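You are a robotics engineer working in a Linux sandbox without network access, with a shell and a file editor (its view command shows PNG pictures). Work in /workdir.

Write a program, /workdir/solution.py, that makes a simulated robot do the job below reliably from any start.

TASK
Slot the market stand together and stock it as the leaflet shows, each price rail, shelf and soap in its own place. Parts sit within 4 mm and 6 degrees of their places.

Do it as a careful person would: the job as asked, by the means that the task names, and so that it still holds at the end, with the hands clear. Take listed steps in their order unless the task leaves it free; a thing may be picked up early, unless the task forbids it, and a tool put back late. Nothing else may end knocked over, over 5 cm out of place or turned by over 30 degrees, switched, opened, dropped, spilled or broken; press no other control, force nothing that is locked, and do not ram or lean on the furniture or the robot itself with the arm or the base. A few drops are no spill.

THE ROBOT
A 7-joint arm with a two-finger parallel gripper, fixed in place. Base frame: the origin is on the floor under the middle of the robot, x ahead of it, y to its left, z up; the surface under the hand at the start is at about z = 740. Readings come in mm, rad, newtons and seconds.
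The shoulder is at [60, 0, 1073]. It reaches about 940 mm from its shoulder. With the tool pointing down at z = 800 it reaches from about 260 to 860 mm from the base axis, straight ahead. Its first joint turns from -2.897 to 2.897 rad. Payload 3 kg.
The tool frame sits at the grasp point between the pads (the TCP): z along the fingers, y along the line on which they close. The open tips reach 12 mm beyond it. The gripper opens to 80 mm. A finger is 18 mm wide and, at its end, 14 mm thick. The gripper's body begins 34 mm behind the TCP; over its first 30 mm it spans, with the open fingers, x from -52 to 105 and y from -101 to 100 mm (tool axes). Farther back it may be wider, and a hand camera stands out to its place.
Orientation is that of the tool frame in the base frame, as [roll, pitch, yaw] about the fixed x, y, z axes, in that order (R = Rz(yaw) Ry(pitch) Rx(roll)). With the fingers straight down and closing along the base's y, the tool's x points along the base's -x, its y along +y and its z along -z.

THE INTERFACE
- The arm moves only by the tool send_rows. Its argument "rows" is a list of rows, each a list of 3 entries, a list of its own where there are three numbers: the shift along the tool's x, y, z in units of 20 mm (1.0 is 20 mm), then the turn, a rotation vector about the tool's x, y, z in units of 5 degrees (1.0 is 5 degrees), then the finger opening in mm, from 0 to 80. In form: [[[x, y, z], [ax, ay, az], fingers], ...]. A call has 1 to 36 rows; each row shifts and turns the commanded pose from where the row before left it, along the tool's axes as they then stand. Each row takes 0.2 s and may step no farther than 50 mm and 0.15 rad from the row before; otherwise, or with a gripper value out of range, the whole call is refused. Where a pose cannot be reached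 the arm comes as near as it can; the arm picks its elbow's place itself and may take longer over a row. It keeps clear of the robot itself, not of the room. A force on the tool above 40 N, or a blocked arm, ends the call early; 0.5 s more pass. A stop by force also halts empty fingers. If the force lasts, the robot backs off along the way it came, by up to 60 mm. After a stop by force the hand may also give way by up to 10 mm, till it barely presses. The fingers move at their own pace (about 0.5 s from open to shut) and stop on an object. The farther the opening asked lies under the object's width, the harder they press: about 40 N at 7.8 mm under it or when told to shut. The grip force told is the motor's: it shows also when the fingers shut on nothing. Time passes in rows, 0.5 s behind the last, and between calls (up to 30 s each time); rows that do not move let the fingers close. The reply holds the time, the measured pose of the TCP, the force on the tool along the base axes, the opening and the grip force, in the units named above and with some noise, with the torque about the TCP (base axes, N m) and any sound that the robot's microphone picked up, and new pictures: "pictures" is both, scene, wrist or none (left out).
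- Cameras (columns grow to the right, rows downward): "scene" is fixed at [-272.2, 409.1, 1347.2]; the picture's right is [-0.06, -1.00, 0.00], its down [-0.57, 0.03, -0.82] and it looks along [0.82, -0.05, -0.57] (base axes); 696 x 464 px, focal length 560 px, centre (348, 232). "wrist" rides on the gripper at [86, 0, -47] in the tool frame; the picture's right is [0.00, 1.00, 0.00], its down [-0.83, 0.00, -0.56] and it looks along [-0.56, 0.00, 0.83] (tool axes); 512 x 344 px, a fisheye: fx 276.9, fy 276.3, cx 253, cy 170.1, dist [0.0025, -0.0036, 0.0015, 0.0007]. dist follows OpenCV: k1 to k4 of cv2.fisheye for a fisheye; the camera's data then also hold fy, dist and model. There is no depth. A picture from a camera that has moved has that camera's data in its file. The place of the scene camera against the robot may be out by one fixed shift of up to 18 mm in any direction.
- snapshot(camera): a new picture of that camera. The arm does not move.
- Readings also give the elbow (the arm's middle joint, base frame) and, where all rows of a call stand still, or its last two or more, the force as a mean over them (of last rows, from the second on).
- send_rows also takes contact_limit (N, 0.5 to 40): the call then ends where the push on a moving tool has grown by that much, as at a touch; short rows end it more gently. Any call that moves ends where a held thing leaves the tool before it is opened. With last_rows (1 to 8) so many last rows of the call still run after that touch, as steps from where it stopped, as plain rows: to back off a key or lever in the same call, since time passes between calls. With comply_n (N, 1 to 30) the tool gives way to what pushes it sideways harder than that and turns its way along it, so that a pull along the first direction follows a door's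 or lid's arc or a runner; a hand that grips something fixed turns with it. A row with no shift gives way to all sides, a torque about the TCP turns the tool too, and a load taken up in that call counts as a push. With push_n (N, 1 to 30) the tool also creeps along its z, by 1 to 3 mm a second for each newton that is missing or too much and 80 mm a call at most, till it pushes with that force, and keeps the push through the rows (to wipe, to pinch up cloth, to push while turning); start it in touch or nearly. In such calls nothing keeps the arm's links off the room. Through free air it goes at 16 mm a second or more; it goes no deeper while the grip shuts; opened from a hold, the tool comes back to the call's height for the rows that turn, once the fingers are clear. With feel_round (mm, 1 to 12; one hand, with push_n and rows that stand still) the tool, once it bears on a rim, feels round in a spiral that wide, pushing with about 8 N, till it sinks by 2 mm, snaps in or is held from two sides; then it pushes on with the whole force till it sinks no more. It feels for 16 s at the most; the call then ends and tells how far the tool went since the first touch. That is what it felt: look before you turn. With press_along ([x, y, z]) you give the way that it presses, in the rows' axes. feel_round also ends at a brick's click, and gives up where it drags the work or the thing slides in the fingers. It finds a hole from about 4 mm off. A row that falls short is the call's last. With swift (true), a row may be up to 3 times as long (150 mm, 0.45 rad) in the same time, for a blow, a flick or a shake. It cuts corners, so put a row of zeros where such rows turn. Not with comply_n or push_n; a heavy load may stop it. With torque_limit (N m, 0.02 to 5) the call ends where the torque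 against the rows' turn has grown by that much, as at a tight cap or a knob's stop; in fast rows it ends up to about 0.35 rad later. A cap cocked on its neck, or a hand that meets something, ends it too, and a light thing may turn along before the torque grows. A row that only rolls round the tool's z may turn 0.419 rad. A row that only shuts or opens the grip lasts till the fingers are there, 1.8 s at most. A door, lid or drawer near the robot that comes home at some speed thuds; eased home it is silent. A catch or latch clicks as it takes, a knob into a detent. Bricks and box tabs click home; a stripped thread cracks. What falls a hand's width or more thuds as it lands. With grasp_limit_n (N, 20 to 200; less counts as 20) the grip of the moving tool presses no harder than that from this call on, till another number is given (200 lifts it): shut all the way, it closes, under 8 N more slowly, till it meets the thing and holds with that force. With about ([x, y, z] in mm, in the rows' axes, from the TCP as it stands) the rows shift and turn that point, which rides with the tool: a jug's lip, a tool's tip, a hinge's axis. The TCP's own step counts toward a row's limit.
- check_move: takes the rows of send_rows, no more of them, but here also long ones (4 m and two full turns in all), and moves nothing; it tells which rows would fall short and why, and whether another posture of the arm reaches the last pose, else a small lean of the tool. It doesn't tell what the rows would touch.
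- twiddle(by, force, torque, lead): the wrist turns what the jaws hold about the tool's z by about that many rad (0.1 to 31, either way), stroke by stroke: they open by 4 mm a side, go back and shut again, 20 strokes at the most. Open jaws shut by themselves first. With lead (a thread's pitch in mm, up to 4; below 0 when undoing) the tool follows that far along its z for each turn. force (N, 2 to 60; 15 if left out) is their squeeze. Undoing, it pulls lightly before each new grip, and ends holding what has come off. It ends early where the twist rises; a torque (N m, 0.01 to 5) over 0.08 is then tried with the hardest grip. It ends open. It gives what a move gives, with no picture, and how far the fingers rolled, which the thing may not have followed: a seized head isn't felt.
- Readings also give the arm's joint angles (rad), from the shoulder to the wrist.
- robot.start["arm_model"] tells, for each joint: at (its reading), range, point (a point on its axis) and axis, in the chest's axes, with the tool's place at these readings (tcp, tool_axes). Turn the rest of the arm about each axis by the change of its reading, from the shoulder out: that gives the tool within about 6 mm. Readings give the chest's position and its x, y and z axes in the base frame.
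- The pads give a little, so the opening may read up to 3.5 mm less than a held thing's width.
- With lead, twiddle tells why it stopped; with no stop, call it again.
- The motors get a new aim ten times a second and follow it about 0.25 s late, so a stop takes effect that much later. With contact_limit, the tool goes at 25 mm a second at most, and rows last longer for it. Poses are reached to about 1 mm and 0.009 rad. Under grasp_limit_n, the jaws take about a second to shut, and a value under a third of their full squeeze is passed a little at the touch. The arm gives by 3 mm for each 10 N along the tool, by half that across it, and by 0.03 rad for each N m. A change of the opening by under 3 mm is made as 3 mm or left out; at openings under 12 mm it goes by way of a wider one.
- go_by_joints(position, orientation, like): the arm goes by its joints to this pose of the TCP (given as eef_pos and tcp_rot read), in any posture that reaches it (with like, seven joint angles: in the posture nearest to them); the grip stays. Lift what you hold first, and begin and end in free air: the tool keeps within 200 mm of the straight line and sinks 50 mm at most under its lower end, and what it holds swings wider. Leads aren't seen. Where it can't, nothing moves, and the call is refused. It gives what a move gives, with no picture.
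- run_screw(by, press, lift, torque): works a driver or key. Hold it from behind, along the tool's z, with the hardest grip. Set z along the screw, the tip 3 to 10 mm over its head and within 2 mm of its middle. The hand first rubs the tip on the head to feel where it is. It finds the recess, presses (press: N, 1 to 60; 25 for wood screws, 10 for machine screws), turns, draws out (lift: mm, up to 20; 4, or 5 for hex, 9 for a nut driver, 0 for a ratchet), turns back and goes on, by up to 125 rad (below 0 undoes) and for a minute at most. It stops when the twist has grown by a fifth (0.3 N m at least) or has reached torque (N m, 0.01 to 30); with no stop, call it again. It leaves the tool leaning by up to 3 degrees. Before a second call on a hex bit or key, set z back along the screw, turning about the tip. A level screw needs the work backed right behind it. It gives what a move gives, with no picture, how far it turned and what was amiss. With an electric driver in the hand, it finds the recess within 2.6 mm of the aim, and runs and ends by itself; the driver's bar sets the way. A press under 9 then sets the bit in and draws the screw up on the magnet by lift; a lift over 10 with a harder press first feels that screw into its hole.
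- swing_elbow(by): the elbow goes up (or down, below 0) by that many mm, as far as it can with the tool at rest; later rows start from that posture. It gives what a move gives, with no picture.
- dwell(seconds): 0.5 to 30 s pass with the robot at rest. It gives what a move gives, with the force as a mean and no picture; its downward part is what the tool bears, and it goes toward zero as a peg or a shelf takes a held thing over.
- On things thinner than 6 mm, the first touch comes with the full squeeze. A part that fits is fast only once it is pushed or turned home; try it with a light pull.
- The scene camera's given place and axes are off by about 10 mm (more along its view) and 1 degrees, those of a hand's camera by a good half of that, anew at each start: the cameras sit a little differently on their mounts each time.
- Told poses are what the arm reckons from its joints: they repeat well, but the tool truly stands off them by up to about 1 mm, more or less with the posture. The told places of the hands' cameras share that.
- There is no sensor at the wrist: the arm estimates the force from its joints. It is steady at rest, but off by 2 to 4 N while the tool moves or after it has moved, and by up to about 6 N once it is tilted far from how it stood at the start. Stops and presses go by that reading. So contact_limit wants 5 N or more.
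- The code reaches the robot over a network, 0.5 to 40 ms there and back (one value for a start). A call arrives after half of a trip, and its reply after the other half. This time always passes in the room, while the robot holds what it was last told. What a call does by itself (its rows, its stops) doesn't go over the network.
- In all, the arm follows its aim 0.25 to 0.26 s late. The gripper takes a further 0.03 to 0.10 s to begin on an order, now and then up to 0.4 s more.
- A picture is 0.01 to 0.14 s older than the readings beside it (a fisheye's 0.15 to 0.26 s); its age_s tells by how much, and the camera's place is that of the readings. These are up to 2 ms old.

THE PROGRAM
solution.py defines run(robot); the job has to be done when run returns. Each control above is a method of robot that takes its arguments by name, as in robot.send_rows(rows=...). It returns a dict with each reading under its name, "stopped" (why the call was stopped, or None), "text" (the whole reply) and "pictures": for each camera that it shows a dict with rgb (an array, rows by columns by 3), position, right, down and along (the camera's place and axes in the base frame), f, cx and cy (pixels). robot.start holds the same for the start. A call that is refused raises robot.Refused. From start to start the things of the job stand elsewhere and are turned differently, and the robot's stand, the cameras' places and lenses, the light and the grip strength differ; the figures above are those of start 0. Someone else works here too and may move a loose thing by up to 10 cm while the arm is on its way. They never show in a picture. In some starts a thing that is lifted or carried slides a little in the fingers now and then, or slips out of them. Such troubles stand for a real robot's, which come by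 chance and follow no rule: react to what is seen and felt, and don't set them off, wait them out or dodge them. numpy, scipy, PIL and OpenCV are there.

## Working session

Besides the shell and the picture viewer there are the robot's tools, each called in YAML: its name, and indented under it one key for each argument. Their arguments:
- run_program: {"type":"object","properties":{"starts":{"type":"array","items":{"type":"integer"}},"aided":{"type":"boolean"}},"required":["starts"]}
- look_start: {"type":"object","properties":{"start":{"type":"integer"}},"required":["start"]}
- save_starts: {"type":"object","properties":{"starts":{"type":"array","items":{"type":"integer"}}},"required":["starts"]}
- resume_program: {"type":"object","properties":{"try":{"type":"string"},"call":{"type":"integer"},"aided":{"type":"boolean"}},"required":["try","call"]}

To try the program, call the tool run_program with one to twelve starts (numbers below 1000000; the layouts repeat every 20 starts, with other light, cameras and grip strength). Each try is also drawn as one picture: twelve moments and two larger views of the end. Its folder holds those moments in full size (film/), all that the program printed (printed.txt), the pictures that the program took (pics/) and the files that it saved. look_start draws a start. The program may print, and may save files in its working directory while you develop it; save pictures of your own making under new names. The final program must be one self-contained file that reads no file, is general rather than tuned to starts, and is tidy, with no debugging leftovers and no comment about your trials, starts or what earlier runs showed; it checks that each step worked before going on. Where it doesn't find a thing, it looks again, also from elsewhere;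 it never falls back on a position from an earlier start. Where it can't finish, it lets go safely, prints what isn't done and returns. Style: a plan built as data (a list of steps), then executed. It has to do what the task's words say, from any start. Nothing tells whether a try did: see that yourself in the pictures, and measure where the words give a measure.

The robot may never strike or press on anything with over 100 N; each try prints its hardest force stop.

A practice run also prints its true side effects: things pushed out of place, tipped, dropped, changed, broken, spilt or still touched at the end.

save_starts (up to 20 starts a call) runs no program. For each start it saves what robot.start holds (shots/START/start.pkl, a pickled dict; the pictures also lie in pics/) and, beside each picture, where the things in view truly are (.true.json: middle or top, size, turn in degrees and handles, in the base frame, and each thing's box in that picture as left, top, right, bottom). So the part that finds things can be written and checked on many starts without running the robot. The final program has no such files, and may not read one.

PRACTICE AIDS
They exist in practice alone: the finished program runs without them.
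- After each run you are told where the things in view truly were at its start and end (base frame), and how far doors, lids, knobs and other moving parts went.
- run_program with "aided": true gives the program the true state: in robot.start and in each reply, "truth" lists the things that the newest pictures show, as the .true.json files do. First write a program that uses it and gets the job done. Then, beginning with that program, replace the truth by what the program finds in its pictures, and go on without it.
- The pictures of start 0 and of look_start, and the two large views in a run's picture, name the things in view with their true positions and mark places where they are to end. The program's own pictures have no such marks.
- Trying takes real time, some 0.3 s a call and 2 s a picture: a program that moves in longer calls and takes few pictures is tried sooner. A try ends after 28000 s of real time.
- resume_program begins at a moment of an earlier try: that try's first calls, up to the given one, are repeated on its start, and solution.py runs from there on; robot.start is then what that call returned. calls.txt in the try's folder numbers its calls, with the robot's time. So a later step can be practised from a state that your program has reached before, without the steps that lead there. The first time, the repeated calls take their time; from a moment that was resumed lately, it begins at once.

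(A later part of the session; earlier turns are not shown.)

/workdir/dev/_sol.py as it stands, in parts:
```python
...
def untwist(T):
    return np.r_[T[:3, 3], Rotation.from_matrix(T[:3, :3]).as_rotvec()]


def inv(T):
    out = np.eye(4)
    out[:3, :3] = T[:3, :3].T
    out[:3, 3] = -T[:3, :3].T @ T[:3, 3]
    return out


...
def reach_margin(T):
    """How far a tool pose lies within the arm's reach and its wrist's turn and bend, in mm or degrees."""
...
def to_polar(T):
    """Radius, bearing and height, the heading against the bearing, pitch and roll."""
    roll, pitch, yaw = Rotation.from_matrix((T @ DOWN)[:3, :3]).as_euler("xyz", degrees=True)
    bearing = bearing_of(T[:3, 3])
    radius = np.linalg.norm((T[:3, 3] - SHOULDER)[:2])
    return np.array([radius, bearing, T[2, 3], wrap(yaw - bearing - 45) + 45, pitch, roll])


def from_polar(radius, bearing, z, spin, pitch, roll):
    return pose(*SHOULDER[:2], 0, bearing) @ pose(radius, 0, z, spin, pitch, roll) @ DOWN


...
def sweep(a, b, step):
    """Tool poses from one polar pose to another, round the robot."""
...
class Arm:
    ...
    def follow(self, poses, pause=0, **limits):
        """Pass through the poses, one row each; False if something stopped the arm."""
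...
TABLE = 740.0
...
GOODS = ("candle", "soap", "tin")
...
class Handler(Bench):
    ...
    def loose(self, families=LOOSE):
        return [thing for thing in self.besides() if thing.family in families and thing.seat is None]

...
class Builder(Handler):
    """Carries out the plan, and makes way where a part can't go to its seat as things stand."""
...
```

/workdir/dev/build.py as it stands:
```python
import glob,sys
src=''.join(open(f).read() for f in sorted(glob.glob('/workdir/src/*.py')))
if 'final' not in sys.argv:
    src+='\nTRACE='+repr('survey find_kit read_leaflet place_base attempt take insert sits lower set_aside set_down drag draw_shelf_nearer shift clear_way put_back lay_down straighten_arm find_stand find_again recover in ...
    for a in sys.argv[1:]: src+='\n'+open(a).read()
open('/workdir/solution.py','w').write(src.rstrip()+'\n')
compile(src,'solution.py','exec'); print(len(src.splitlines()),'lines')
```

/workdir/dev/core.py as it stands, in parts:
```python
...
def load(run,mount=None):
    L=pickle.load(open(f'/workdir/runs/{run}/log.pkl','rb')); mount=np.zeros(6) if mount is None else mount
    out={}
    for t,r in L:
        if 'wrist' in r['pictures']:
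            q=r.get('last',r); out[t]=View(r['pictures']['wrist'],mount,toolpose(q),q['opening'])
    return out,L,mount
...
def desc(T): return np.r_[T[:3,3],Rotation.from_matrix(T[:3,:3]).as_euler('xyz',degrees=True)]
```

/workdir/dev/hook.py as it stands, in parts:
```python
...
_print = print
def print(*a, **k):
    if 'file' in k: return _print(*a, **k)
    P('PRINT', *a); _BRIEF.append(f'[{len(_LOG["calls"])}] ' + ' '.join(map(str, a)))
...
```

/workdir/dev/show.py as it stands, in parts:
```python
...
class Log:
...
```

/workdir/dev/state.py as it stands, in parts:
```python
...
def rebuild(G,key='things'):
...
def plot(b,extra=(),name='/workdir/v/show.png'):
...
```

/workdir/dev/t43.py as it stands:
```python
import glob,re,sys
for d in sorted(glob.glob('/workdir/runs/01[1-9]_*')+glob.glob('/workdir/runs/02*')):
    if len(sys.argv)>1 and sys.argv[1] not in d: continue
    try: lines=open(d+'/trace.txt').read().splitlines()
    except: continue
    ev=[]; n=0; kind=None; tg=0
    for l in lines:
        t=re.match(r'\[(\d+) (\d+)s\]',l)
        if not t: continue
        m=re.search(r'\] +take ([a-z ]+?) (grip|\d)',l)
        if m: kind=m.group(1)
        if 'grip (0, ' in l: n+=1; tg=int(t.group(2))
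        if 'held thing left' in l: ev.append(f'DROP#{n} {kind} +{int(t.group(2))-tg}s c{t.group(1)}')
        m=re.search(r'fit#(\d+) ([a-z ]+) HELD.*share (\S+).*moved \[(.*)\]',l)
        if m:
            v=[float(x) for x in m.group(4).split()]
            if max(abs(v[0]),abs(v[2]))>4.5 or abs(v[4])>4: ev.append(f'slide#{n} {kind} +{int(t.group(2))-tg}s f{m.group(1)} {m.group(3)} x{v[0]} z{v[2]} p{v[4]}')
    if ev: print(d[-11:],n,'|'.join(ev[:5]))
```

run_program:
  starts: [42,43,47,48,50,51,53,54,55,56]

```text
start 42: the program ran to its end; ended at 1061 s after 792 calls; force stops 0; side effects: none; picture: runs/015_start42/film.png
truly, at the start (base frame, mm): stand base middle [469.0, 479.0, 750.0], turned -44.0 degrees; stepped side panel middle [606.0, 372.0, 839.0], turned -50.0 degrees; stepped side panel middle [639.0, 332.0, 839.0], turned -50.0 degrees; price rail middle [558.0, 123.0, 761.0], turned -49.0 degrees; price rail middle [583.0, 145.0, 761.0], turned -49.0 degrees; price rail middle [533.0, 102.0, 761.0], turned -49.0 degrees; arched sign middle [609.0, 166.0, 784.0], turned -49.0 degrees; tin shelf middle [284.0, 667.0, 758.0], turned -50.0 degrees; soap shelf middle [346.0, 718.0, 758.0], turned -50.0 degrees; candle shelf middle [223.0, 616.0, 758.0], turned -50.0 degrees; balm tin middle [92.0, 526.0, 751.0], turned 127.0 degrees; guest soap middle [224.0, 461.0, 763.0], turned -116.0 degrees; balm tin middle [354.0, 393.0, 751.0], turned -43.0 degrees; guest soap middle [158.0, 555.0, 763.0], turned -17.0 degrees; balm tin middle [143.0, 482.0, 751.0], turned 82.0 degrees; guest soap middle [285.0, 448.0, 763.0], turned -50.0 degrees
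truly, at the end (base frame, mm): stand base middle [469.0, 476.0, 750.0], turned -43.0 degrees; stepped side panel middle [540.0, 411.0, 840.0], turned -43.0 degrees; stepped side panel middle [399.0, 542.0, 840.0], turned -43.0 degrees; price rail middle [414.0, 417.0, 779.0], turned -43.0 degrees; price rail middle [449.0, 455.0, 819.0], turned -43.0 degrees; price rail middle [485.0, 493.0, 859.0], turned -43.0 degrees; arched sign middle [522.0, 533.0, 941.0], turned -43.0 degrees; tin shelf middle [425.0, 428.0, 800.0], turned -43.0 degrees; soap shelf middle [461.0, 467.0, 840.0], turned -43.0 degrees; candle shelf middle [496.0, 505.0, 880.0], turned -43.0 degrees; balm tin middle [424.0, 427.0, 811.0], turned -4.0 degrees; guest soap middle [417.0, 508.0, 863.0], turned 137.0 degrees; balm tin middle [469.0, 386.0, 811.0], turned -40.0 degrees; guest soap middle [461.0, 467.0, 863.0], turned -42.0 degrees; balm tin middle [380.0, 468.0, 811.0], turned -55.0 degrees; guest soap middle [506.0, 427.0, 863.0], turned -43.0 degrees
[523] green soap: the arm fell short
[524] green soap: the arm fell short
[525] green soap: the arm fell short
[792] The stand is built and stocked.
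done 17/17 calls 792 pics 141 real 1596s cpu 158s mem 975

start 43: the program ran to its end; ended at 1054 s after 773 calls; force stops 0; side effects: none; picture: runs/015_start43/film.png
truly, at the start (base frame, mm): stand base middle [499.0, 488.0, 750.0], turned 40.0 degrees; stepped side panel middle [664.0, 409.0, 839.0], turned -38.0 degrees; stepped side panel middle [705.0, 377.0, 839.0], turned -38.0 degrees; price rail middle [607.0, 172.0, 761.0], turned -39.0 degrees; price rail middle [628.0, 198.0, 761.0], turned -39.0 degrees; price rail middle [587.0, 147.0, 761.0], turned -39.0 degrees; arched sign middle [649.0, 224.0, 784.0], turned -39.0 degrees; tin shelf middle [310.0, 695.0, 758.0], turned -45.0 degrees; soap shelf middle [366.0, 752.0, 758.0], turned -45.0 degrees; candle shelf middle [254.0, 638.0, 758.0], turned -45.0 degrees; balm tin middle [260.0, 453.0, 751.0], turned 82.0 degrees; guest soap middle [351.0, 343.0, 763.0], turned -15.0 degrees; balm tin middle [78.0, 635.0, 751.0], turned -163.0 degrees; guest soap middle [146.0, 614.0, 763.0], turned -78.0 degrees; balm tin middle [201.0, 523.0, 751.0], turned -160.0 degrees; guest soap middle [302.0, 402.0, 763.0], turned -24.0 degrees
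truly, at the end (base frame, mm): stand base middle [499.0, 488.0, 750.0], turned 40.0 degrees; stepped side panel middle [573.0, 550.0, 840.0], turned 40.0 degrees; stepped side panel middle [426.0, 426.0, 840.0], turned 40.0 degrees; price rail middle [552.0, 426.0, 779.0], turned -140.0 degrees; price rail middle [518.0, 466.0, 819.0], turned -140.0 degrees; price rail middle [484.0, 505.0, 859.0], turned -140.0 degrees; arched sign middle [449.0, 547.0, 941.0], turned -140.0 degrees; tin shelf middle [542.0, 438.0, 800.0], turned -140.0 degrees; soap shelf middle [508.0, 478.0, 840.0], turned 41.0 degrees; candle shelf middle [474.0, 518.0, 880.0], turned -140.0 degrees; balm tin middle [589.0, 476.0, 811.0], turned -162.0 degrees; guest soap middle [462.0, 440.0, 863.0], turned 41.0 degrees; balm tin middle [497.0, 399.0, 811.0], turned 147.0 degrees; guest soap middle [507.0, 479.0, 863.0], turned -139.0 degrees; balm tin middle [543.0, 438.0, 811.0], turned 166.0 degrees; guest soap middle [554.0, 518.0, 863.0], turned 41.0 degrees
[773] The stand is built and stocked.
done 17/17 calls 773 pics 139 real 1511s cpu 143s mem 1047

start 47: the program ran to its end; ended at 1932 s after 1218 calls; force stops 0; side effects: ms tin2 on the floor; picture: runs/015_start47/film.png
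truly, at the start (base frame, mm): stand base middle [602.0, 519.0, 750.0], turned -49.0 degrees; stepped side panel middle [738.0, 394.0, 839.0], turned -52.0 degrees; stepped side panel middle [770.0, 353.0, 839.0], turned -52.0 degrees; price rail middle [636.0, 185.0, 761.0], turned -46.0 degrees; price rail middle [660.0, 208.0, 761.0], turned -46.0 degrees; price rail middle [613.0, 162.0, 761.0], turned -46.0 degrees; arched sign middle [684.0, 231.0, 784.0], turned -46.0 degrees; tin shelf middle [389.0, 715.0, 758.0], turned -35.0 degrees; soap shelf middle [435.0, 780.0, 758.0], turned -35.0 degrees; candle shelf middle [343.0, 649.0, 758.0], turned -35.0 degrees; balm tin middle [127.0, 629.0, 751.0], turned 70.0 degrees; guest soap middle [357.0, 491.0, 763.0], turned 161.0 degrees; balm tin middle [228.0, 637.0, 751.0], turned 69.0 degrees; guest soap middle [404.0, 361.0, 763.0], turned -163.0 degrees; balm tin middle [254.0, 511.0, 751.0], turned 141.0 degrees; guest soap middle [306.0, 548.0, 763.0], turned -127.0 degrees
truly, at the end (base frame, mm): stand base middle [566.0, 488.0, 750.0], turned -48.0 degrees; stepped side panel middle [502.0, 560.0, 840.0], turned -48.0 degrees; stepped side panel middle [629.0, 416.0, 840.0], turned -48.0 degrees; price rail middle [505.0, 435.0, 779.0], turned -49.0 degrees; price rail middle [544.0, 469.0, 819.0], turned -48.0 degrees; price rail middle [583.0, 504.0, 859.0], turned -48.0 degrees; arched sign middle [624.0, 540.0, 941.0], turned -48.0 degrees; tin shelf middle [517.0, 445.0, 800.0], turned -49.0 degrees; soap shelf middle [556.0, 479.0, 840.0], turned -49.0 degrees; candle shelf middle [595.0, 514.0, 880.0], turned -49.0 degrees; balm tin middle [516.0, 444.0, 811.0], turned -54.0 degrees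; guest soap middle [517.0, 524.0, 863.0], turned 132.0 degrees; balm tin middle [476.0, 490.0, 811.0], turned -55.0 degrees; guest soap middle [557.0, 479.0, 863.0], turned 132.0 degrees; guest soap middle [596.0, 434.0, 863.0], turned 131.0 degrees; votive candle middle [622.0, 483.0, 902.0], turned -5.0 degrees
[354] soap shelf: it has slipped out of the fingers
[796] tin: the arm was stopped in row 19: the held thing left the tool; the commanded pose is now the measured one
[797] tin: it has slipped out of the fingers
[847] tin: the tin is nowhere to be seen
[893] tin: the tin can't be reached
[939] tin: the tin can't be reached
[1218] Not done: tin (pocket 3 of the lowest shelf)
done 16/17 calls 1218 pics 274 real 2384s cpu 465s mem 1052

start 48: the program ran to its end; ended at 1058 s after 760 calls; force stops 0; side effects: none; picture: runs/015_start48/film.png
truly, at the start (base frame, mm): stand base middle [494.0, 492.0, 750.0], turned -48.0 degrees; stepped side panel middle [695.0, 373.0, 839.0], turned -46.0 degrees; stepped side panel middle [731.0, 335.0, 839.0], turned -46.0 degrees; price rail middle [589.0, 179.0, 761.0], turned -43.0 degrees; price rail middle [611.0, 203.0, 761.0], turned -43.0 degrees; price rail middle [566.0, 155.0, 761.0], turned -43.0 degrees; arched sign middle [634.0, 227.0, 784.0], turned -43.0 degrees; tin shelf middle [284.0, 668.0, 758.0], turned -43.0 degrees; soap shelf middle [339.0, 726.0, 758.0], turned -43.0 degrees; candle shelf middle [230.0, 609.0, 758.0], turned -43.0 degrees; balm tin middle [67.0, 622.0, 751.0], turned 139.0 degrees; guest soap middle [359.0, 304.0, 763.0], turned 137.0 degrees; balm tin middle [436.0, 746.0, 751.0], turned 141.0 degrees; guest soap middle [232.0, 486.0, 763.0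], turned -167.0 degrees; balm tin middle [168.0, 556.0, 751.0], turned 9.0 degrees; guest soap middle [320.0, 359.0, 763.0], turned 150.0 degrees
truly, at the end (base frame, mm): stand base middle [493.0, 491.0, 750.0], turned -49.0 degrees; stepped side panel middle [555.0, 418.0, 840.0], turned -49.0 degrees; stepped side panel middle [430.0, 563.0, 840.0], turned -49.0 degrees; price rail middle [431.0, 438.0, 779.0], turned -49.0 degrees; price rail middle [471.0, 472.0, 819.0], turned -49.0 degrees; price rail middle [511.0, 505.0, 859.0], turned -49.0 degrees; arched sign middle [552.0, 541.0, 941.0], turned -49.0 degrees; tin shelf middle [443.0, 448.0, 800.0], turned -49.0 degrees; soap shelf middle [483.0, 482.0, 840.0], turned -49.0 degrees; candle shelf middle [523.0, 516.0, 880.0], turned -49.0 degrees; balm tin middle [403.0, 493.0, 811.0], turned 1.0 degrees; guest soap middle [444.0, 528.0, 863.0], turned 131.0 degrees; balm tin middle [482.0, 403.0, 811.0], turned 122.0 degrees; guest soap middle [483.0, 483.0, 863.0], turned 131.0 degrees; balm tin middle [443.0, 448.0, 811.0], turned 4.0 degrees; guest soap middle [523.0, 437.0, 863.0], turned 131.0 degrees
[760] The stand is built and stocked.
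done 17/17 calls 760 pics 136 real 1657s cpu 142s mem 1073

start 50: the program ran to its end; ended at 1226 s after 819 calls; force stops 0; side effects: none; picture: runs/015_start50/film.png
truly, at the start (base frame, mm): stand base middle [765.0, -9.0, 750.0], turned -91.0 degrees; stepped side panel middle [797.0, -235.0, 839.0], turned -69.0 degrees; stepped side panel middle [815.0, -284.0, 839.0], turned -69.0 degrees; price rail middle [578.0, -292.0, 761.0], turned -94.0 degrees; price rail middle [611.0, -294.0, 761.0], turned -94.0 degrees; price rail middle [545.0, -290.0, 761.0], turned -94.0 degrees; arched sign middle [644.0, -296.0, 784.0], turned -94.0 degrees; tin shelf middle [790.0, 279.0, 758.0], turned -96.0 degrees; soap shelf middle [869.0, 270.0, 758.0], turned -96.0 degrees; candle shelf middle [710.0, 287.0, 758.0], turned -96.0 degrees; balm tin middle [556.0, 383.0, 751.0], turned 38.0 degrees; guest soap middle [524.0, 65.0, 763.0], turned -68.0 degrees; balm tin middle [613.0, 311.0, 751.0], turned -82.0 degrees; guest soap middle [595.0, 244.0, 763.0], turned -72.0 degrees; balm tin middle [535.0, 251.0, 751.0], turned 152.0 degrees; guest soap middle [576.0, 176.0, 763.0], turned 103.0 degrees
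truly, at the end (base frame, mm): stand base middle [760.0, -10.0, 750.0], turned -96.0 degrees; stepped side panel middle [769.0, 86.0, 840.0], turned -96.0 degrees; stepped side panel middle [750.0, -105.0, 840.0], turned -96.0 degrees; price rail middle [679.0, -2.0, 779.0], turned -96.0 degrees; price rail middle [731.0, -7.0, 819.0], turned -96.0 degrees; price rail middle [782.0, -12.0, 859.0], turned -96.0 degrees; arched sign middle [837.0, -18.0, 941.0], turned -96.0 degrees; tin shelf middle [695.0, -3.0, 800.0], turned -96.0 degrees; soap shelf middle [747.0, -9.0, 840.0], turned -96.0 degrees; candle shelf middle [799.0, -13.0, 880.0], turned -96.0 degrees; balm tin middle [688.0, -63.0, 811.0], turned -87.0 degrees; guest soap middle [754.0, 50.0, 863.0], turned -96.0 degrees; balm tin middle [693.0, -3.0, 811.0], turned 153.0 degrees; guest soap middle [748.0, -9.0, 863.0], turned -96.0 degrees; balm tin middle [700.0, 57.0, 811.0], turned 25.0 degrees; guest soap middle [742.0, -68.0, 863.0], turned 84.0 degrees
[525] candle: the candle isn't where it was
[819] The stand is built and stocked.
done 17/17 calls 819 pics 147 real 1827s cpu 197s mem 964

start 51: the program ran to its end; ended at 1600 s after 791 calls; force stops 0; side effects: none; picture: runs/015_start51/film.png
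truly, at the start (base frame, mm): stand base middle [497.0, 524.0, 750.0], turned -147.0 degrees; stepped side panel middle [694.0, 447.0, 839.0], turned -61.0 degrees; stepped side panel middle [719.0, 401.0, 839.0], turned -61.0 degrees; price rail middle [576.0, 197.0, 761.0], turned -56.0 degrees; price rail middle [604.0, 215.0, 761.0], turned -56.0 degrees; price rail middle [549.0, 178.0, 761.0], turned -56.0 degrees; arched sign middle [631.0, 234.0, 784.0], turned -56.0 degrees; tin shelf middle [322.0, 724.0, 758.0], turned -47.0 degrees; soap shelf middle [381.0, 778.0, 758.0], turned -47.0 degrees; candle shelf middle [263.0, 670.0, 758.0], turned -47.0 degrees; balm tin middle [126.0, 669.0, 751.0], turned -167.0 degrees; guest soap middle [318.0, 389.0, 763.0], turned 108.0 degrees; balm tin middle [199.0, 575.0, 751.0], turned -23.0 degrees; guest soap middle [347.0, 318.0, 763.0], turned -62.0 degrees; balm tin middle [144.0, 522.0, 751.0], turned 27.0 degrees; guest soap middle [219.0, 486.0, 763.0], turned 38.0 degrees
truly, at the end (base frame, mm): stand base middle [501.0, 520.0, 750.0], turned -146.0 degrees; stepped side panel middle [580.0, 574.0, 840.0], turned 34.0 degrees; stepped side panel middle [421.0, 467.0, 840.0], turned 34.0 degrees; price rail middle [546.0, 453.0, 779.0], turned -146.0 degrees; price rail middle [517.0, 497.0, 819.0], turned -146.0 degrees; price rail middle [488.0, 540.0, 859.0], turned -146.0 degrees; arched sign middle [457.0, 585.0, 941.0], turned -146.0 degrees; tin shelf middle [537.0, 467.0, 800.0], turned 34.0 degrees; soap shelf middle [508.0, 510.0, 840.0], turned 34.0 degrees; candle shelf middle [479.0, 553.0, 880.0], turned -146.0 degrees; balm tin middle [126.0, 669.0, 751.0], turned -167.0 degrees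; guest soap middle [318.0, 389.0, 763.0], turned 108.0 degrees; balm tin middle [199.0, 575.0, 751.0], turned -23.0 degrees; guest soap middle [347.0, 318.0, 763.0], turned -62.0 degrees; balm tin middle [144.0, 522.0, 751.0], turned 27.0 degrees; guest soap middle [219.0, 486.0, 763.0], turned 38.0 degrees
solution.py:2118: UserWarning: Gimbal lock detected. Setting third angle to zero since it is not possible to uniquely determine all angles.
  if isinstance(a, Move): return f'{a.cost:.1f} {_short(a.grip)} {_short(a.start)}->{_short(a.end)}'
solution.py:2129: UserWarning: Gimbal lock detected. Setting third angle to zero since it is not possible to uniquely determine all angles.
  name != 'hover' and P(name, *map(_short, a)); _DEPTH[0] += 1
[345] soap shelf: it has slipped out of the fingers
[406] soap shelf: the soap shelf isn't where it was
[595] candle: it has slipped out of the fingers
[636] candle: the candle can't be reached
[655] candle: the candle can't be reached
[674] candle: the candle can't be reached
[791] Not done: candle (pocket 2 of the top shelf), green soap (pocket 1 of the middle shelf), pink soap (pocket 2 of the middle shelf), blue soap (pocket 3 of the middle shelf), tin (pocket 1 of the lowest shelf), tin (pocket 2 of the lowest shelf), tin (pocket 3 of the lowest shelf)
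done 10/17 calls 791 pics 166 real 2379s cpu 780s mem 892

start 53: the program ran to its end; ended at 1200 s after 794 calls; force stops 0; side effects: none; picture: runs/015_start53/film.png
truly, at the start (base frame, mm): stand base middle [552.0, 489.0, 750.0], turned -50.0 degrees; stepped side panel middle [756.0, 391.0, 839.0], turned -26.0 degrees; stepped side panel middle [803.0, 369.0, 839.0], turned -26.0 degrees; price rail middle [671.0, 180.0, 761.0], turned -44.0 degrees; price rail middle [694.0, 204.0, 761.0], turned -44.0 degrees; price rail middle [648.0, 156.0, 761.0], turned -44.0 degrees; arched sign middle [717.0, 228.0, 784.0], turned -44.0 degrees; tin shelf middle [337.0, 661.0, 758.0], turned -41.0 degrees; soap shelf middle [389.0, 721.0, 758.0], turned -41.0 degrees; candle shelf middle [285.0, 600.0, 758.0], turned -41.0 degrees; balm tin middle [152.0, 538.0, 751.0], turned 102.0 degrees; guest soap middle [332.0, 335.0, 763.0], turned 108.0 degrees; balm tin middle [229.0, 521.0, 751.0], turned 148.0 degrees; guest soap middle [319.0, 448.0, 763.0], turned 58.0 degrees; balm tin middle [386.0, 412.0, 751.0], turned 99.0 degrees; guest soap middle [403.0, 328.0, 763.0], turned 48.0 degrees
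truly, at the end (base frame, mm): stand base middle [551.0, 488.0, 750.0], turned -50.0 degrees; stepped side panel middle [489.0, 561.0, 840.0], turned -50.0 degrees; stepped side panel middle [612.0, 414.0, 840.0], turned -50.0 degrees; price rail middle [489.0, 436.0, 779.0], turned -50.0 degrees; price rail middle [528.0, 469.0, 819.0], turned -50.0 degrees; price rail middle [568.0, 502.0, 859.0], turned -50.0 degrees; arched sign middle [610.0, 538.0, 941.0], turned -50.0 degrees; tin shelf middle [500.0, 446.0, 800.0], turned -50.0 degrees; soap shelf middle [541.0, 480.0, 840.0], turned -50.0 degrees; candle shelf middle [580.0, 513.0, 880.0], turned -50.0 degrees; balm tin middle [152.0, 538.0, 751.0], turned 102.0 degrees; guest soap middle [503.0, 527.0, 863.0], turned 130.0 degrees; balm tin middle [229.0, 521.0, 751.0], turned 148.0 degrees; guest soap middle [327.0, 414.0, 750.0], turned 33.0 degrees; balm tin middle [386.0, 412.0, 751.0], turned 99.0 degrees; guest soap middle [453.0, 317.0, 763.0], turned 60.0 degrees
[561] pink soap: it has slipped out of the fingers
[640] pink soap: the pink soap can't be reached
[659] pink soap: the pink soap can't be reached
[678] pink soap: the pink soap can't be reached
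[697] pink soap: the pink soap can't be reached
[716] pink soap: the pink soap can't be reached
[794] Not done: pink soap (pocket 2 of the middle shelf), blue soap (pocket 3 of the middle shelf), tin (pocket 1 of the lowest shelf), tin (pocket 2 of the lowest shelf), tin (pocket 3 of the lowest shelf)
done 12/17 calls 794 pics 166 real 1687s cpu 323s mem 1050

start 54: the program ran to its end; ended at 1058 s after 771 calls; force stops 0; side effects: none; picture: runs/015_start54/film.png
truly, at the start (base frame, mm): stand base middle [511.0, 445.0, 750.0], turned -52.0 degrees; stepped side panel middle [678.0, 323.0, 839.0], turned -54.0 degrees; stepped side panel middle [709.0, 281.0, 839.0], turned -54.0 degrees; price rail middle [585.0, 106.0, 761.0], turned -53.0 degrees; price rail middle [612.0, 126.0, 761.0], turned -53.0 degrees; price rail middle [558.0, 86.0, 761.0], turned -53.0 degrees; arched sign middle [638.0, 145.0, 784.0], turned -53.0 degrees; tin shelf middle [367.0, 692.0, 758.0], turned -49.0 degrees; soap shelf middle [427.0, 745.0, 758.0], turned -49.0 degrees; candle shelf middle [307.0, 639.0, 758.0], turned -49.0 degrees; balm tin middle [214.0, 621.0, 751.0], turned -143.0 degrees; guest soap middle [373.0, 334.0, 763.0], turned 17.0 degrees; balm tin middle [224.0, 524.0, 751.0], turned -81.0 degrees; guest soap middle [310.0, 284.0, 763.0], turned 155.0 degrees; balm tin middle [328.0, 378.0, 751.0], turned -61.0 degrees; guest soap middle [263.0, 406.0, 763.0], turned -70.0 degrees
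truly, at the end (base frame, mm): stand base middle [512.0, 443.0, 750.0], turned -52.0 degrees; stepped side panel middle [571.0, 367.0, 840.0], turned -52.0 degrees; stepped side panel middle [453.0, 519.0, 840.0], turned -52.0 degrees; price rail middle [448.0, 393.0, 779.0], turned -52.0 degrees; price rail middle [489.0, 425.0, 819.0], turned -52.0 degrees; price rail middle [530.0, 457.0, 859.0], turned -52.0 degrees; arched sign middle [573.0, 491.0, 941.0], turned 128.0 degrees; tin shelf middle [461.0, 402.0, 800.0], turned -52.0 degrees; soap shelf middle [502.0, 436.0, 840.0], turned -52.0 degrees; candle shelf middle [543.0, 467.0, 880.0], turned -52.0 degrees; balm tin middle [460.0, 401.0, 811.0], turned -151.0 degrees; guest soap middle [464.0, 483.0, 863.0], turned -52.0 degrees; balm tin middle [423.0, 449.0, 811.0], turned 151.0 degrees; guest soap middle [502.0, 435.0, 863.0], turned 128.0 degrees; balm tin middle [497.0, 355.0, 811.0], turned -23.0 degrees; guest soap middle [539.0, 389.0, 863.0], turned -52.0 degrees
[771] The stand is built and stocked.
done 17/17 calls 771 pics 136 real 1649s cpu 151s mem 1083

start 55: the program ran to its end; ended at 1059 s after 776 calls; force stops 1, the hardest at 40 N; side effects: none; picture: runs/015_start55/film.png
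truly, at the start (base frame, mm): stand base middle [619.0, 481.0, 750.0], turned -44.0 degrees; stepped side panel middle [770.0, 322.0, 839.0], turned -72.0 degrees; stepped side panel middle [787.0, 273.0, 839.0], turned -72.0 degrees; price rail middle [637.0, 102.0, 761.0], turned -45.0 degrees; price rail middle [660.0, 125.0, 761.0], turned -45.0 degrees; price rail middle [614.0, 79.0, 761.0], turned -45.0 degrees; arched sign middle [684.0, 149.0, 784.0], turned -45.0 degrees; tin shelf middle [390.0, 639.0, 758.0], turned -42.0 degrees; soap shelf middle [444.0, 698.0, 758.0], turned -42.0 degrees; candle shelf middle [336.0, 579.0, 758.0], turned -42.0 degrees; balm tin middle [202.0, 524.0, 751.0], turned -56.0 degrees; guest soap middle [421.0, 443.0, 763.0], turned -9.0 degrees; balm tin middle [476.0, 370.0, 751.0], turned 175.0 degrees; guest soap middle [269.0, 744.0, 763.0], turned 114.0 degrees; balm tin middle [372.0, 394.0, 751.0], turned -104.0 degrees; guest soap middle [305.0, 424.0, 763.0], turned 111.0 degrees
truly, at the end (base frame, mm): stand base middle [588.0, 456.0, 750.0], turned -49.0 degrees; stepped side panel middle [652.0, 383.0, 840.0], turned -49.0 degrees; stepped side panel middle [525.0, 527.0, 840.0], turned -49.0 degrees; price rail middle [528.0, 401.0, 779.0], turned -48.0 degrees; price rail middle [567.0, 436.0, 819.0], turned -49.0 degrees; price rail middle [606.0, 470.0, 859.0], turned -49.0 degrees; arched sign middle [647.0, 506.0, 941.0], turned 131.0 degrees; tin shelf middle [539.0, 412.0, 800.0], turned -48.0 degrees; soap shelf middle [578.0, 446.0, 840.0], turned -48.0 degrees; candle shelf middle [618.0, 481.0, 880.0], turned -48.0 degrees; balm tin middle [499.0, 456.0, 811.0], turned -179.0 degrees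; guest soap middle [539.0, 491.0, 863.0], turned -48.0 degrees; balm tin middle [580.0, 367.0, 811.0], turned 170.0 degrees; guest soap middle [579.0, 447.0, 863.0], turned 132.0 degrees; balm tin middle [539.0, 412.0, 811.0], turned -61.0 degrees; guest soap middle [618.0, 402.0, 863.0], turned 132.0 degrees
[776] The stand is built and stocked.
done 17/17 calls 776 pics 137 real 1582s cpu 147s mem 997

start 56: the program ran to its end; ended at 2052 s after 1245 calls; force stops 0; side effects: ms tin2 on the floor; picture: runs/015_start56/film.png
truly, at the start (base frame, mm): stand base middle [696.0, 331.0, 750.0], turned -46.0 degrees; stepped side panel middle [882.0, 243.0, 839.0], turned -49.0 degrees; stepped side panel middle [916.0, 203.0, 839.0], turned -49.0 degrees; price rail middle [794.0, 21.0, 761.0], turned -53.0 degrees; price rail middle [821.0, 41.0, 761.0], turned -53.0 degrees; price rail middle [768.0, 1.0, 761.0], turned -53.0 degrees; arched sign middle [847.0, 61.0, 784.0], turned -53.0 degrees; tin shelf middle [491.0, 565.0, 758.0], turned -44.0 degrees; soap shelf middle [546.0, 622.0, 758.0], turned -44.0 degrees; candle shelf middle [435.0, 507.0, 758.0], turned -44.0 degrees; balm tin middle [464.0, 227.0, 751.0], turned 29.0 degrees; guest soap middle [622.0, 182.0, 763.0], turned -152.0 degrees; balm tin middle [301.0, 413.0, 751.0], turned -162.0 degrees; guest soap middle [454.0, 314.0, 763.0], turned 111.0 degrees; balm tin middle [395.0, 376.0, 751.0], turned 71.0 degrees; guest soap middle [542.0, 233.0, 763.0], turned -84.0 degrees
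truly, at the end (base frame, mm): stand base middle [700.0, 334.0, 750.0], turned -48.0 degrees; stepped side panel middle [635.0, 405.0, 840.0], turned -48.0 degrees; stepped side panel middle [764.0, 262.0, 840.0], turned -48.0 degrees; price rail middle [639.0, 279.0, 779.0], turned 132.0 degrees; price rail middle [678.0, 314.0, 819.0], turned 132.0 degrees; price rail middle [716.0, 349.0, 859.0], turned -48.0 degrees; arched sign middle [757.0, 386.0, 941.0], turned -48.0 degrees; tin shelf middle [651.0, 289.0, 800.0], turned -48.0 degrees; soap shelf middle [690.0, 324.0, 840.0], turned -48.0 degrees; candle shelf middle [728.0, 360.0, 880.0], turned 132.0 degrees; balm tin middle [650.0, 289.0, 811.0], turned -63.0 degrees; guest soap middle [650.0, 369.0, 863.0], turned 132.0 degrees; balm tin middle [610.0, 333.0, 811.0], turned 90.0 degrees; guest soap middle [690.0, 325.0, 863.0], turned 132.0 degrees; balm tin middle [-5.0, -254.0, 18.0], turned -23.0 degrees; guest soap middle [729.0, 279.0, 863.0], turned -48.0 degrees
[498] candle: the candle isn't where it was
[679] tin: it has slipped out of the fingers
[729] tin: the tin is nowhere to be seen
[855] tin: the tin can't be reached
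[901] tin: the tin is nowhere to be seen
[947] tin: the tin can't be reached
[1245] Not done: tin (pocket 3 of the lowest shelf)
done 16/17 calls 1245 pics 292 real 2593s cpu 494s mem 1060
```

```bash
cd /workdir/dev; python t43.py 015; for s in 47 56 51 53; do echo == $s; grep -n -e "PRINT.*slipped" ../runs/015_start$s/trace.txt | tail -1 | cut -d: -f1 | while read n; do sed -n "$((n-10)),$((n+1))p" ../runs/015_start$s/trace.txt | grep -v -e straighten -e "feel" | cut -c1-210; done; done
```

```text
015_start42 19 slide#13 green soap +11s f96 0.42 x2.6 z-2.3 p8.6|slide#13 green soap +11s f97 0.60 x-11.5 z0.8 p-0.8|slide#13 green soap +11s f98 0.63 x-7.3 z3.2 p-6.7|slide#13 green soap +11s f99 0.55 x-12.0 z-5.2 p0.6|slide#13 green soap +11s f100 0.57 x0.8 z-0.5 p15.8
015_start43 18 slide#7 tin shelf +16s f51 0.90 x-1.6 z0.3 p9.4
015_start47 19 DROP#8 soap shelf +2s c354|DROP#19 tin +2s c796|DROP#19 tin +6s c796
015_start50 18 slide#1 panel +7s f6 0.39 x13.0 z6.9 p2.0|slide#1 panel +7s f7 0.40 x4.8 z0.8 p10.8|slide#1 panel +7s f8 0.42 x-4.3 z-7.1 p2.1|slide#1 panel +7s f9 0.43 x7.7 z-2.9 p-1.2|slide#1 panel +7s f10 0.45 x-3.4 z-10.5 p-3.9
015_start51 13 slide#3 sign +10s f19 0.72 x-5.9 z5.5 p0.2|DROP#8 soap shelf +2s c345|DROP#13 candle +2s c595
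015_start53 15 slide#6 candle rail +8s f39 0.72 x0.7 z9.7 p-0.1|slide#12 candle +8s f87 0.74 x-1.9 z3.4 p5.7|DROP#14 pink soap +1s c561
015_start54 18 slide#7 tin shelf +13s f49 0.92 x1.1 z0.8 p-8.1
015_start56 18 DROP#16 tin +2s c679
== 47
[783 1078s]   fit#144 tin  [v137] share 1.00 n 56 moved [-0.2  1.4 -0.2 -0.  -0.   0. ]
[786 1081s]   fit#145 tin  [v137,v138] share 0.94 n 105 moved [ 0.  -0.2  0.3  0.  -0.   0. ]
[794 1090s]   grip (0, 25) -> 34.9 26.0 F [0.5, -0.6, 0.4]
[795 1092s]  insert tin [ 60.  -65.   60.4   0.    0.    0. ]
[796 1092s]   !! stopped in row 19: the held thing left the tool; the commanded pose is now the measured one | heard: thud stopped in row 19: the held thing left the tool; the commanded pose is now the measured
[796 1096s] PRINT tin: the arm was stopped in row 19: the held thing left the tool; the commanded pose is now the measured one
[796 1096s] recover
[797 1096s]  !! None | heard: thud, thud
[797 1098s] PRINT tin: it has slipped out of the fingers
[797 1098s] recover
== 56
[661 972s]   -> sits True
[661 972s] attempt tin
[661 972s]  take tin 7.0 grip[  0.   0.  20.   0. -15.  90.] [395.9 376.1 740.3  -0.    0.   60. ]->[612.1 335.  800.8   0.    0.  -47.9]
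[666 981s]   fit#125 tin  [v120] share 0.93 n 52 moved [-1.   0.9  0.  -0.  -0.   0. ]
[669 984s]   fit#126 tin  [v120,v121] share 0.96 n 107 moved [-0.  -0.3  0.7 -0.  -0.   0. ]
[677 993s]   grip (0, 25) -> 34.6 22.8 F [0.4, 0.4, 0.4]
[678 995s]  insert tin [-60.  -65.   60.4   0.    0.    0. ]
[679 995s]   !! stopped in row 6: the held thing left the tool; the commanded pose is now the measured one | heard: thud, thud stopped in row 6: the held thing left the tool; the commanded pose is now the measu
[679 996s] PRINT tin: it has slipped out of the fingers
[679 996s] recover
== 51
[577 915s]   -> sits True
[577 915s] attempt candle
[577 915s]  take candle 8.2 grip[  0.   0.  28.   0. -22.  90.] [391.  351.9 740.1   0.    0.  -75. ]->[514.8 576.1 880.8   0.    0.   33.9]
[582 922s]   fit#102 candle  [v104] share 0.92 n 85 moved [-0.9 -0.1  0.3  0.  -0.   1.3]
[585 924s]   fit#103 candle  [v104,v105] share 0.84 n 150 moved [ 0.1 -0.1  0.1  0.  -0.  -0.6]
[593 934s]   grip (0, 25) -> 39.6 20.4 F [0.2, -0.1, 0.8]
[594 936s]  insert candle [ 42.   39.  140.4   0.    0.    0. ]
[595 936s]   !! stopped in row 5: the held thing left the tool; the commanded pose is now the measured one | stopped in row 5: the held thing left the tool; the commanded pose is now the measured one
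[595 939s] PRINT candle: it has slipped out of the fingers
[595 939s] recover
== 53
[543 711s]   -> sits True
[543 711s] attempt pink soap
[543 711s]  take pink soap 17.4 grip[ 0.  0. 40.  0. -0. 90.] [319.  447.8 740.3   0.   -0.   57.5]->[540.1 480.3 840.7   0.    0.  -50.3]
[548 718s]   fit#101 pink soap  [v98] share 1.00 n 79 moved [-0.2  0.3  0.2 -0.   0.   0. ]
[551 720s]   fit#102 pink soap  [v98,v99] share 0.97 n 154 moved [-0.2 -0.2  0.2 -0.  -0.   0.2]
[559 730s]   grip (0, 25) -> 40.2 26.2 F [-2.0, -1.7, -0.7]
[560 731s]  insert pink soap [  0.  -13.  100.4   0.    0.    0. ]
[561 731s]   !! stopped in row 4: the held thing left the tool; the commanded pose is now the measured one | stopped in row 4: the held thing left the tool; the commanded pose is now the measured one
[561 732s] PRINT pink soap: it has slipped out of the fingers
[561 732s] recover
```

```bash
cd /workdir/dev; cat > t47.py <<'EOF'
import glob,pickle,numpy as np,sys
np.set_printoptions(precision=0,suppress=True)
for d in sorted(glob.glob('/workdir/runs/01[1-9]_*')+glob.glob('/workdir/runs/02*')):
    if len(sys.argv)>1 and sys.argv[1] not in d: continue
    try: C=pickle.load(open(d+'/log.pkl','rb'))['calls']
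    except: continue
    g=None
    for i,(n,k,r) in enumerate(C):
        if n!='send_rows': continue
        if 'grasp_limit_n' in k and k['rows'][0][2]==0: g=i
        if r.get('stopped') and 'left the tool' in r['stopped'] and g:
            p0=np.array(C[g+1][2]['eef_pos']); p=np.array(r['eef_pos'])
            print(d[-11:],i,'width %.0f'%C[g+1][2]['opening'],'rise %.0f'%(p-p0)[2],'across %.0f'%np.linalg.norm((p-p0)[:2]),'from',p0,r['stopped'][:18],'thud'*r['text'].count('thud'))
EOF
python t47.py; grep -n "find_again" -A12 ../runs/015_start51/trace.txt | grep -e "fit#" -e "take" -e PRINT | tail -32 | head -12 | cut -c1-150; python - <<'EOF'
from state import *
for s in (51,53):
    G=Log(f'015_start{s}'); b=rebuild(G)
    print(s,[(t.kind,desc(t.T).round().tolist()) for t in b.loose(GOODS)])
    plot(b,name=f'/workdir/v/p{s}.png')
a=[cv2.imread(f'/workdir/v/p{s}.png')[100:800,100:800] for s in (51,53)]; cv2.imwrite('/workdir/v/show.png',np.hstack(a))
EOF
```

```text
011_start23 327 width 13 rise 241 across 52 from [355. 739. 772.] stopped in row 12: thud
011_start28 267 width 6 rise 28 across 0 from [638. 179. 772.] stopped in row 5:  
011_start28 418 width 13 rise 113 across 53 from [326. 714. 772.] stopped in row 4:  
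012_start33 284 width 6 rise 100 across 277 from [324. 644. 772.] stopped in row 16: 
012_start34 249 width 5 rise 121 across 1 from [580.  57. 772.] stopped in row 4:  
014_start33 159 width 5 rise 26 across 0 from [698. 154. 774.] stopped in row 6:  
014_start38 549 width 39 rise 30 across 1 from [ 605. -255.  778.] stopped in row 6:  
014_start44 322 width 6 rise 97 across 47 from [260. 577. 772.] stopped in row 4:  
014_start44 369 width 6 rise 91 across 77 from [247. 549. 781.] stopped in row 6:  
014_start46 282 width 6 rise 28 across 0 from [349. 514. 772.] stopped in row 6:  
015_start47 353 width 13 rise 169 across 227 from [382. 708. 773.] stopped in row 14: 
015_start47 795 width 35 rise 115 across 185 from [251. 511. 761.] stopped in row 19: thud
015_start51 344 width 13 rise 95 across 1 from [331. 732. 772.] stopped in row 3:  
015_start51 594 width 40 rise 164 across 49 from [390. 353. 768.] stopped in row 5:  
015_start53 560 width 40 rise 119 across 51 from [319. 448. 780.] stopped in row 4:  
015_start56 678 width 35 rise 114 across 65 from [395. 376. 762.] stopped in row 6:  thudthud
385-[712 1310s]   fit#139 candle  [v139,v140,v141] share 0.89 n 244 moved [-0.   0.  -0.  -0.  -2.7 -0. ]
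386-[712 1310s] PRINT candle: the candle can't be reached
398-[722 1360s]   fit#140 candle  [v142,v143,v144] share 0.93 n 246 moved [-0.1  2.3 -0.5 -1.   5.2  0.1]
399-[722 1360s]   fit#141 candle  [v142,v143,v144] share 0.91 n 245 moved [ 0.   0.  -0.  -0.5  0.8 -0.2]
400-[722 1360s]   fit#142 candle  [v142,v143,v144] share 0.93 n 247 moved [ 0.1 -2.4 -0.6 -0.3  5.1 -0.6]
401-[731 1378s]   fit#143 candle  [v145,v146,v147] share 0.84 n 239 moved [ 0.1 -1.9  0.1 -3.1 41.2 -1.5]
402-[731 1378s]   fit#144 candle  [v145,v146,v147] share 0.84 n 240 moved [-0.1  1.8  0.   2.7 -3.1  0.2]
403-[731 1378s]   fit#145 candle  [v145,v146,v147] share 0.84 n 239 moved [ 0.1 -1.8 -0.  -2.7  2.   0.2]
404-[731 1378s] PRINT candle: the candle can't be reached
416-[741 1429s]   fit#146 candle  [v148,v149,v150] share 0.91 n 242 moved [ 0.   0.1 -0.2  0.1 -1.8  0. ]
417-[741 1429s]   fit#147 candle  [v148,v149,v150] share 0.91 n 242 moved [ 0.   0.  -0.1  0.1 -2.2 -0. ]
418-[741 1429s]   fit#148 candle  [v148,v149,v150] share 0.91 n 243 moved [ 0.1 -2.2 -0.2 -0.4  0.6 -1.5]
51 [('green soap', [319.0, 389.0, 740.0, 0.0, -0.0, -72.0]), ('pink soap', [348.0, 317.0, 740.0, 0.0, -0.0, -61.0]), ('blue soap', [220.0, 486.0, 741.0, -0.0, -0.0, 38.0]), ('candle', [438.0, 295.0, 761.0, 178.0, -90.0, -132.0]), ('tin', [144.0, 521.0, 740.0, -0.0, -0.0, 0.0]), ('tin', [127.0, 669.0, 740.0, 0.0, -0.0, 0.0]), ('tin', [200.0, 574.0, 740.0, -0.0, 0.0, 0.0])]
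53 [('pink soap', [314.0, 434.0, 752.0, -92.0, 1.0, -147.0]), ('blue soap', [453.0, 316.0, 740.0, 0.0, 0.0, 60.0]), ('tin', [152.0, 538.0, 740.0, 0.0, 0.0, -0.0]), ('tin', [386.0, 412.0, 740.0, -0.0, -0.0, 0.0]), ('tin', [229.0, 520.0, 740.0, 0.0, 0.0, -0.0])]
```

View /workdir/v/show.png

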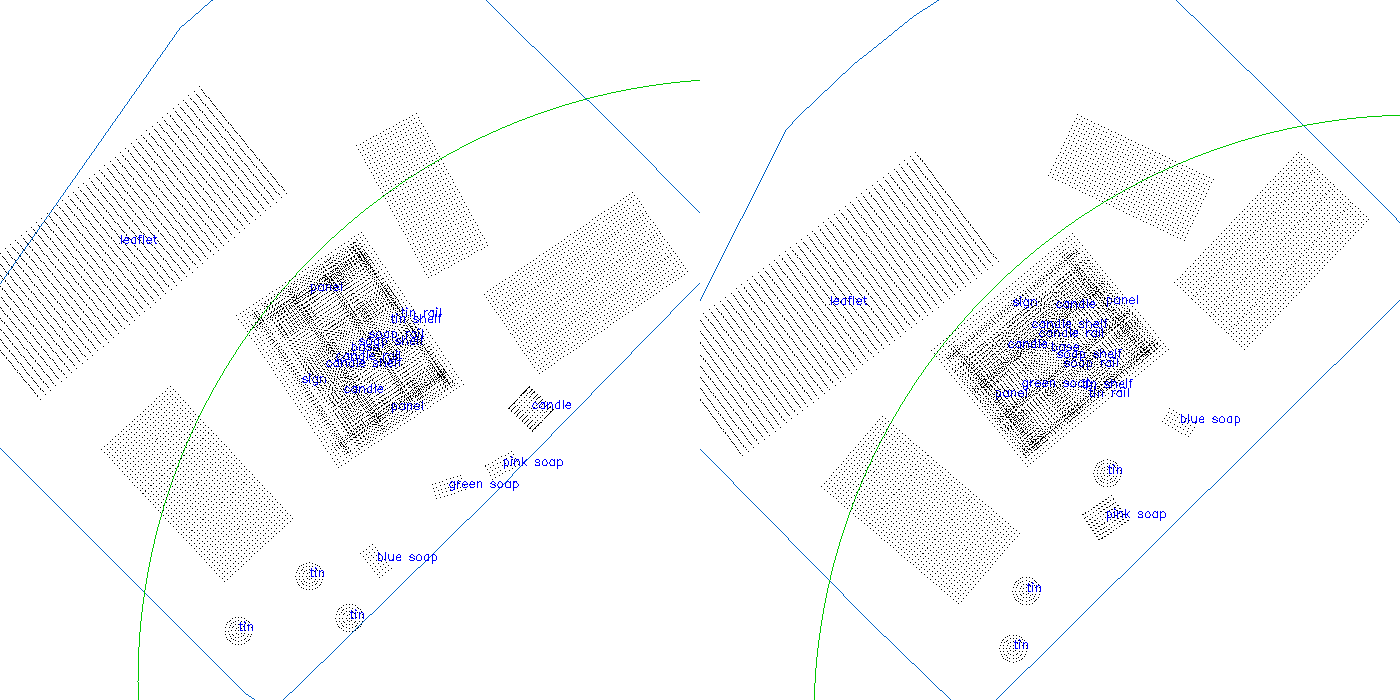

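```bash
cd /workdir/dev
cat x1.py | head -20; grep -l check_move *.py; grep -n -B12 -A6 "PRINT green soap: the arm fell short" ../runs/015_start42/trace.txt | sed -n 1,40p | cut -c1-260; cat > x2.py <<'EOF'

def run(robot):
    b = Builder(robot); arm = b.arm; rnd = np.random.default_rng(1); out = []
    home = from_polar(490, 30, 1130, 0, 0, 0); arm.follow(sweep(to_polar(arm.tool), to_polar(home), 30.0), 2)
    for i in range(900):
        r, z, spin = rnd.uniform(380, 860), TABLE + rnd.choice([20, 35, 120]), rnd.uniform(-180, 180)
        lean = rnd.choice([-70, -60, -52, -45, -30, 22, 30, 45, 55])
        goal = from_polar(r, 30, z, spin, -lean, 0)
        if reach_margin(goal) < -70: continue
        a, g = to_polar(arm.tool), to_polar(goal); top = g.copy(); top[2] += 110
        path = [arm.tool] + sweep(a, top, 90.0) + sweep(top, g, 60.0)
        steps = [untwist(inv(p) @ q) for p, q in zip(path, path[1:])]
        rep = robot.check_move(rows=[[(s[:3] / 20).tolist(), (np.degrees(s[3:]) / 5).tolist(), 80.0] for s in steps])
        out.append((goal, len(steps), rep['text']))
    pickle.dump(out, open('reach.pkl', 'wb')); _print(len(out)); [_print(o[2][:300]) for o in out[:3]]
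EOF
cd ..; python dev/build.py dev/x2.py
```

```text
def run(robot):
    arm=Arm(robot); arm.opening=0.0; seat=arm.tool; entry=15 if seat[2,3]>850 else 34
    S=pose(yaw=-45.9)[:3,:3]; down=(seat[:3,:3].T@-UP).tolist()
    def rel(): return (S.T@(arm.tool[:3,3]-seat[:3,3])).round(1), round(turn_between(arm.tool,seat),2)
    for mode,off in [('round',(0,1.3)),('comply',(0,1.3)),('round',(0,3)),('round',(2,0)),('comply',(1.5,0)),('round',(-2.5,-2)),('round',(0,0))]:
        arm.line(raised(arm.tool,seat[2,3]+entry+6-arm.tool[2,3]),6.0)
        g=shifted(seat,S@np.r_[off,0]); arm.settle(raised(g,entry+3)); arm.feel(raised(g,-3.5),1.5)
        a=rel(); t0=arm.reading['time_s']
        if mode=='round':
            arm.follow([],3,push_n=12,feel_round=4,press_along=down)
        else:
            arm.line(raised(arm.tool,seat[2,3]-2-arm.tool[2,3]),1.0,comply_n=2,contact_limit=20)
        txt=arm.reading['text']; txt=' '.join(l for l in txt.splitlines() if not l.startswith(('time_s','eef','tcp','force:','torque','opening','finger','joint','elbow','chest')))
        _print(mode,off,a,'->',rel(),round(arm.reading['time_s']-t0,1),'s F',arm.reading['force'],txt[:260])
253-[505 716s]  fit#92 stand  [v90] share 0.88 n 1359 moved [ 0.3 -0.5  1.  -0.  -0.1 -0. ]
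254-[505 716s]  sits candle [v90]
255-[505 716s]   -> sits True
256-[505 716s] attempt green soap
257-[505 716s]  take green soap 5.5 grip[  0.   0.  30.   0. -15.  90.] [ 224.4  461.5  741.4    0.    -0.  -116.3]->[417.5 507.9 841.6   0.    0.  -42.9]
258-[505 716s]   straighten_arm
259-[510 724s]   fit#93 green soap  [v91] share 1.00 n 79 moved [ 0.1 -1.1  0.4 -0.   0.  -0.2]
260-[513 726s]   fit#94 green soap  [v91,v92] share 0.98 n 155 moved [-0.2  0.2  0.1  0.  -0.  -0.1]
261-[515 729s]   feel free end-goal [0.1 0.5 0.5] F [-2.9, -1.2, 0.5]
262-[521 735s]   grip (0, 25) -> 40.0 24.9 F [-0.7, -1.4, 0.9]
263-[522 737s]  insert green soap [-60.  -13.  100.4   0.    0.    0. ]
264-[523 737s]   !! None | out of reach, approached as far as the arm can: row 5 (row 5: joint 7 at its end (1 is at the shoulder); short by 28.0 mm and 0.0 rad)
265:[523 739s] PRINT green soap: the arm fell short
266-[523 739s] recover
267-[524 739s]  !! None | out of reach, approached as far as the arm can: row 2 (row 2: joint 1, 7 at its end (1 is at the shoulder); short by 6.0 mm and 0.0 rad)
268:[524 740s] PRINT green soap: the arm fell short
269-[524 740s] recover
270-[525 740s]  !! None | out of reach, approached as far as the arm can: row 1 (row 1: joint 1, 7 at its end (1 is at the shoulder); short by 4.0 mm and 0.0 rad)
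271:[525 740s] PRINT green soap: the arm fell short
272-[525 740s] recover
273-[526 742s]  put_back
274-[526 742s]   set_down [ 223.3  462.2  741.9    0.    -0.  -116.5]
275-[530 746s]    fit#95 green soap HELD [v93,v94] share 0.54 n 25 moved [-0.1  0.6  0.3 -0.1 -0.   0.1]
276-[530 746s]    fit#96 green soap HELD [v93,v94] share 0.42 n 15 moved [ 2.6 -0.  -2.3 -0.   8.6  0. ]
277-[530 746s]    fit#97 green soap HELD [v93,v94] share 0.60 n 9 moved [-11.5  -0.    0.8  -0.   -0.8   0. ]
2225 lines
```

run_program:
  starts: [0]

```text
start 0: the program ran to its end; ended at 21 s after 761 calls; force stops 0; side effects: none; picture: runs/016_start0/film.png
truly, at the start (base frame, mm): stand base middle [605.0, 392.0, 750.0], turned -45.0 degrees; stepped side panel middle [782.0, 270.0, 839.0], turned -61.0 degrees; stepped side panel middle [808.0, 224.0, 839.0], turned -61.0 degrees; price rail middle [676.0, 65.0, 761.0], turned -51.0 degrees; price rail middle [701.0, 86.0, 761.0], turned -51.0 degrees; price rail middle [650.0, 44.0, 761.0], turned -51.0 degrees; arched sign middle [727.0, 107.0, 784.0], turned -51.0 degrees; tin shelf middle [412.0, 606.0, 758.0], turned -40.0 degrees; soap shelf middle [463.0, 668.0, 758.0], turned -40.0 degrees; candle shelf middle [361.0, 545.0, 758.0], turned -40.0 degrees; balm tin middle [222.0, 569.0, 751.0], turned -122.0 degrees; guest soap middle [513.0, 241.0, 763.0], turned 46.0 degrees; balm tin middle [288.0, 470.0, 751.0], turned -145.0 degrees; guest soap middle [321.0, 410.0, 763.0], turned -113.0 degrees; balm tin middle [402.0, 388.0, 751.0], turned 75.0 degrees; guest soap middle [437.0, 275.0, 763.0], turned 119.0 degrees
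truly, at the end (base frame, mm): stand base middle [605.0, 392.0, 750.0], turned -45.0 degrees; stepped side panel middle [782.0, 270.0, 839.0], turned -61.0 degrees; stepped side panel middle [808.0, 224.0, 839.0], turned -61.0 degrees; price rail middle [676.0, 65.0, 761.0], turned -51.0 degrees; price rail middle [701.0, 86.0, 761.0], turned -51.0 degrees; price rail middle [650.0, 44.0, 761.0], turned -51.0 degrees; arched sign middle [727.0, 107.0, 784.0], turned -51.0 degrees; tin shelf middle [412.0, 606.0, 758.0], turned -40.0 degrees; soap shelf middle [463.0, 668.0, 758.0], turned -40.0 degrees; candle shelf middle [361.0, 545.0, 758.0], turned -40.0 degrees; balm tin middle [222.0, 569.0, 751.0], turned -122.0 degrees; guest soap middle [513.0, 241.0, 763.0], turned 46.0 degrees; balm tin middle [288.0, 470.0, 751.0], turned -145.0 degrees; guest soap middle [321.0, 410.0, 763.0], turned -113.0 degrees; balm tin middle [402.0, 388.0, 751.0], turned 75.0 degrees; guest soap middle [437.0, 275.0, 763.0], turned 119.0 degrees
760
every row is in reach
every row is in reach
every row is in reach
```

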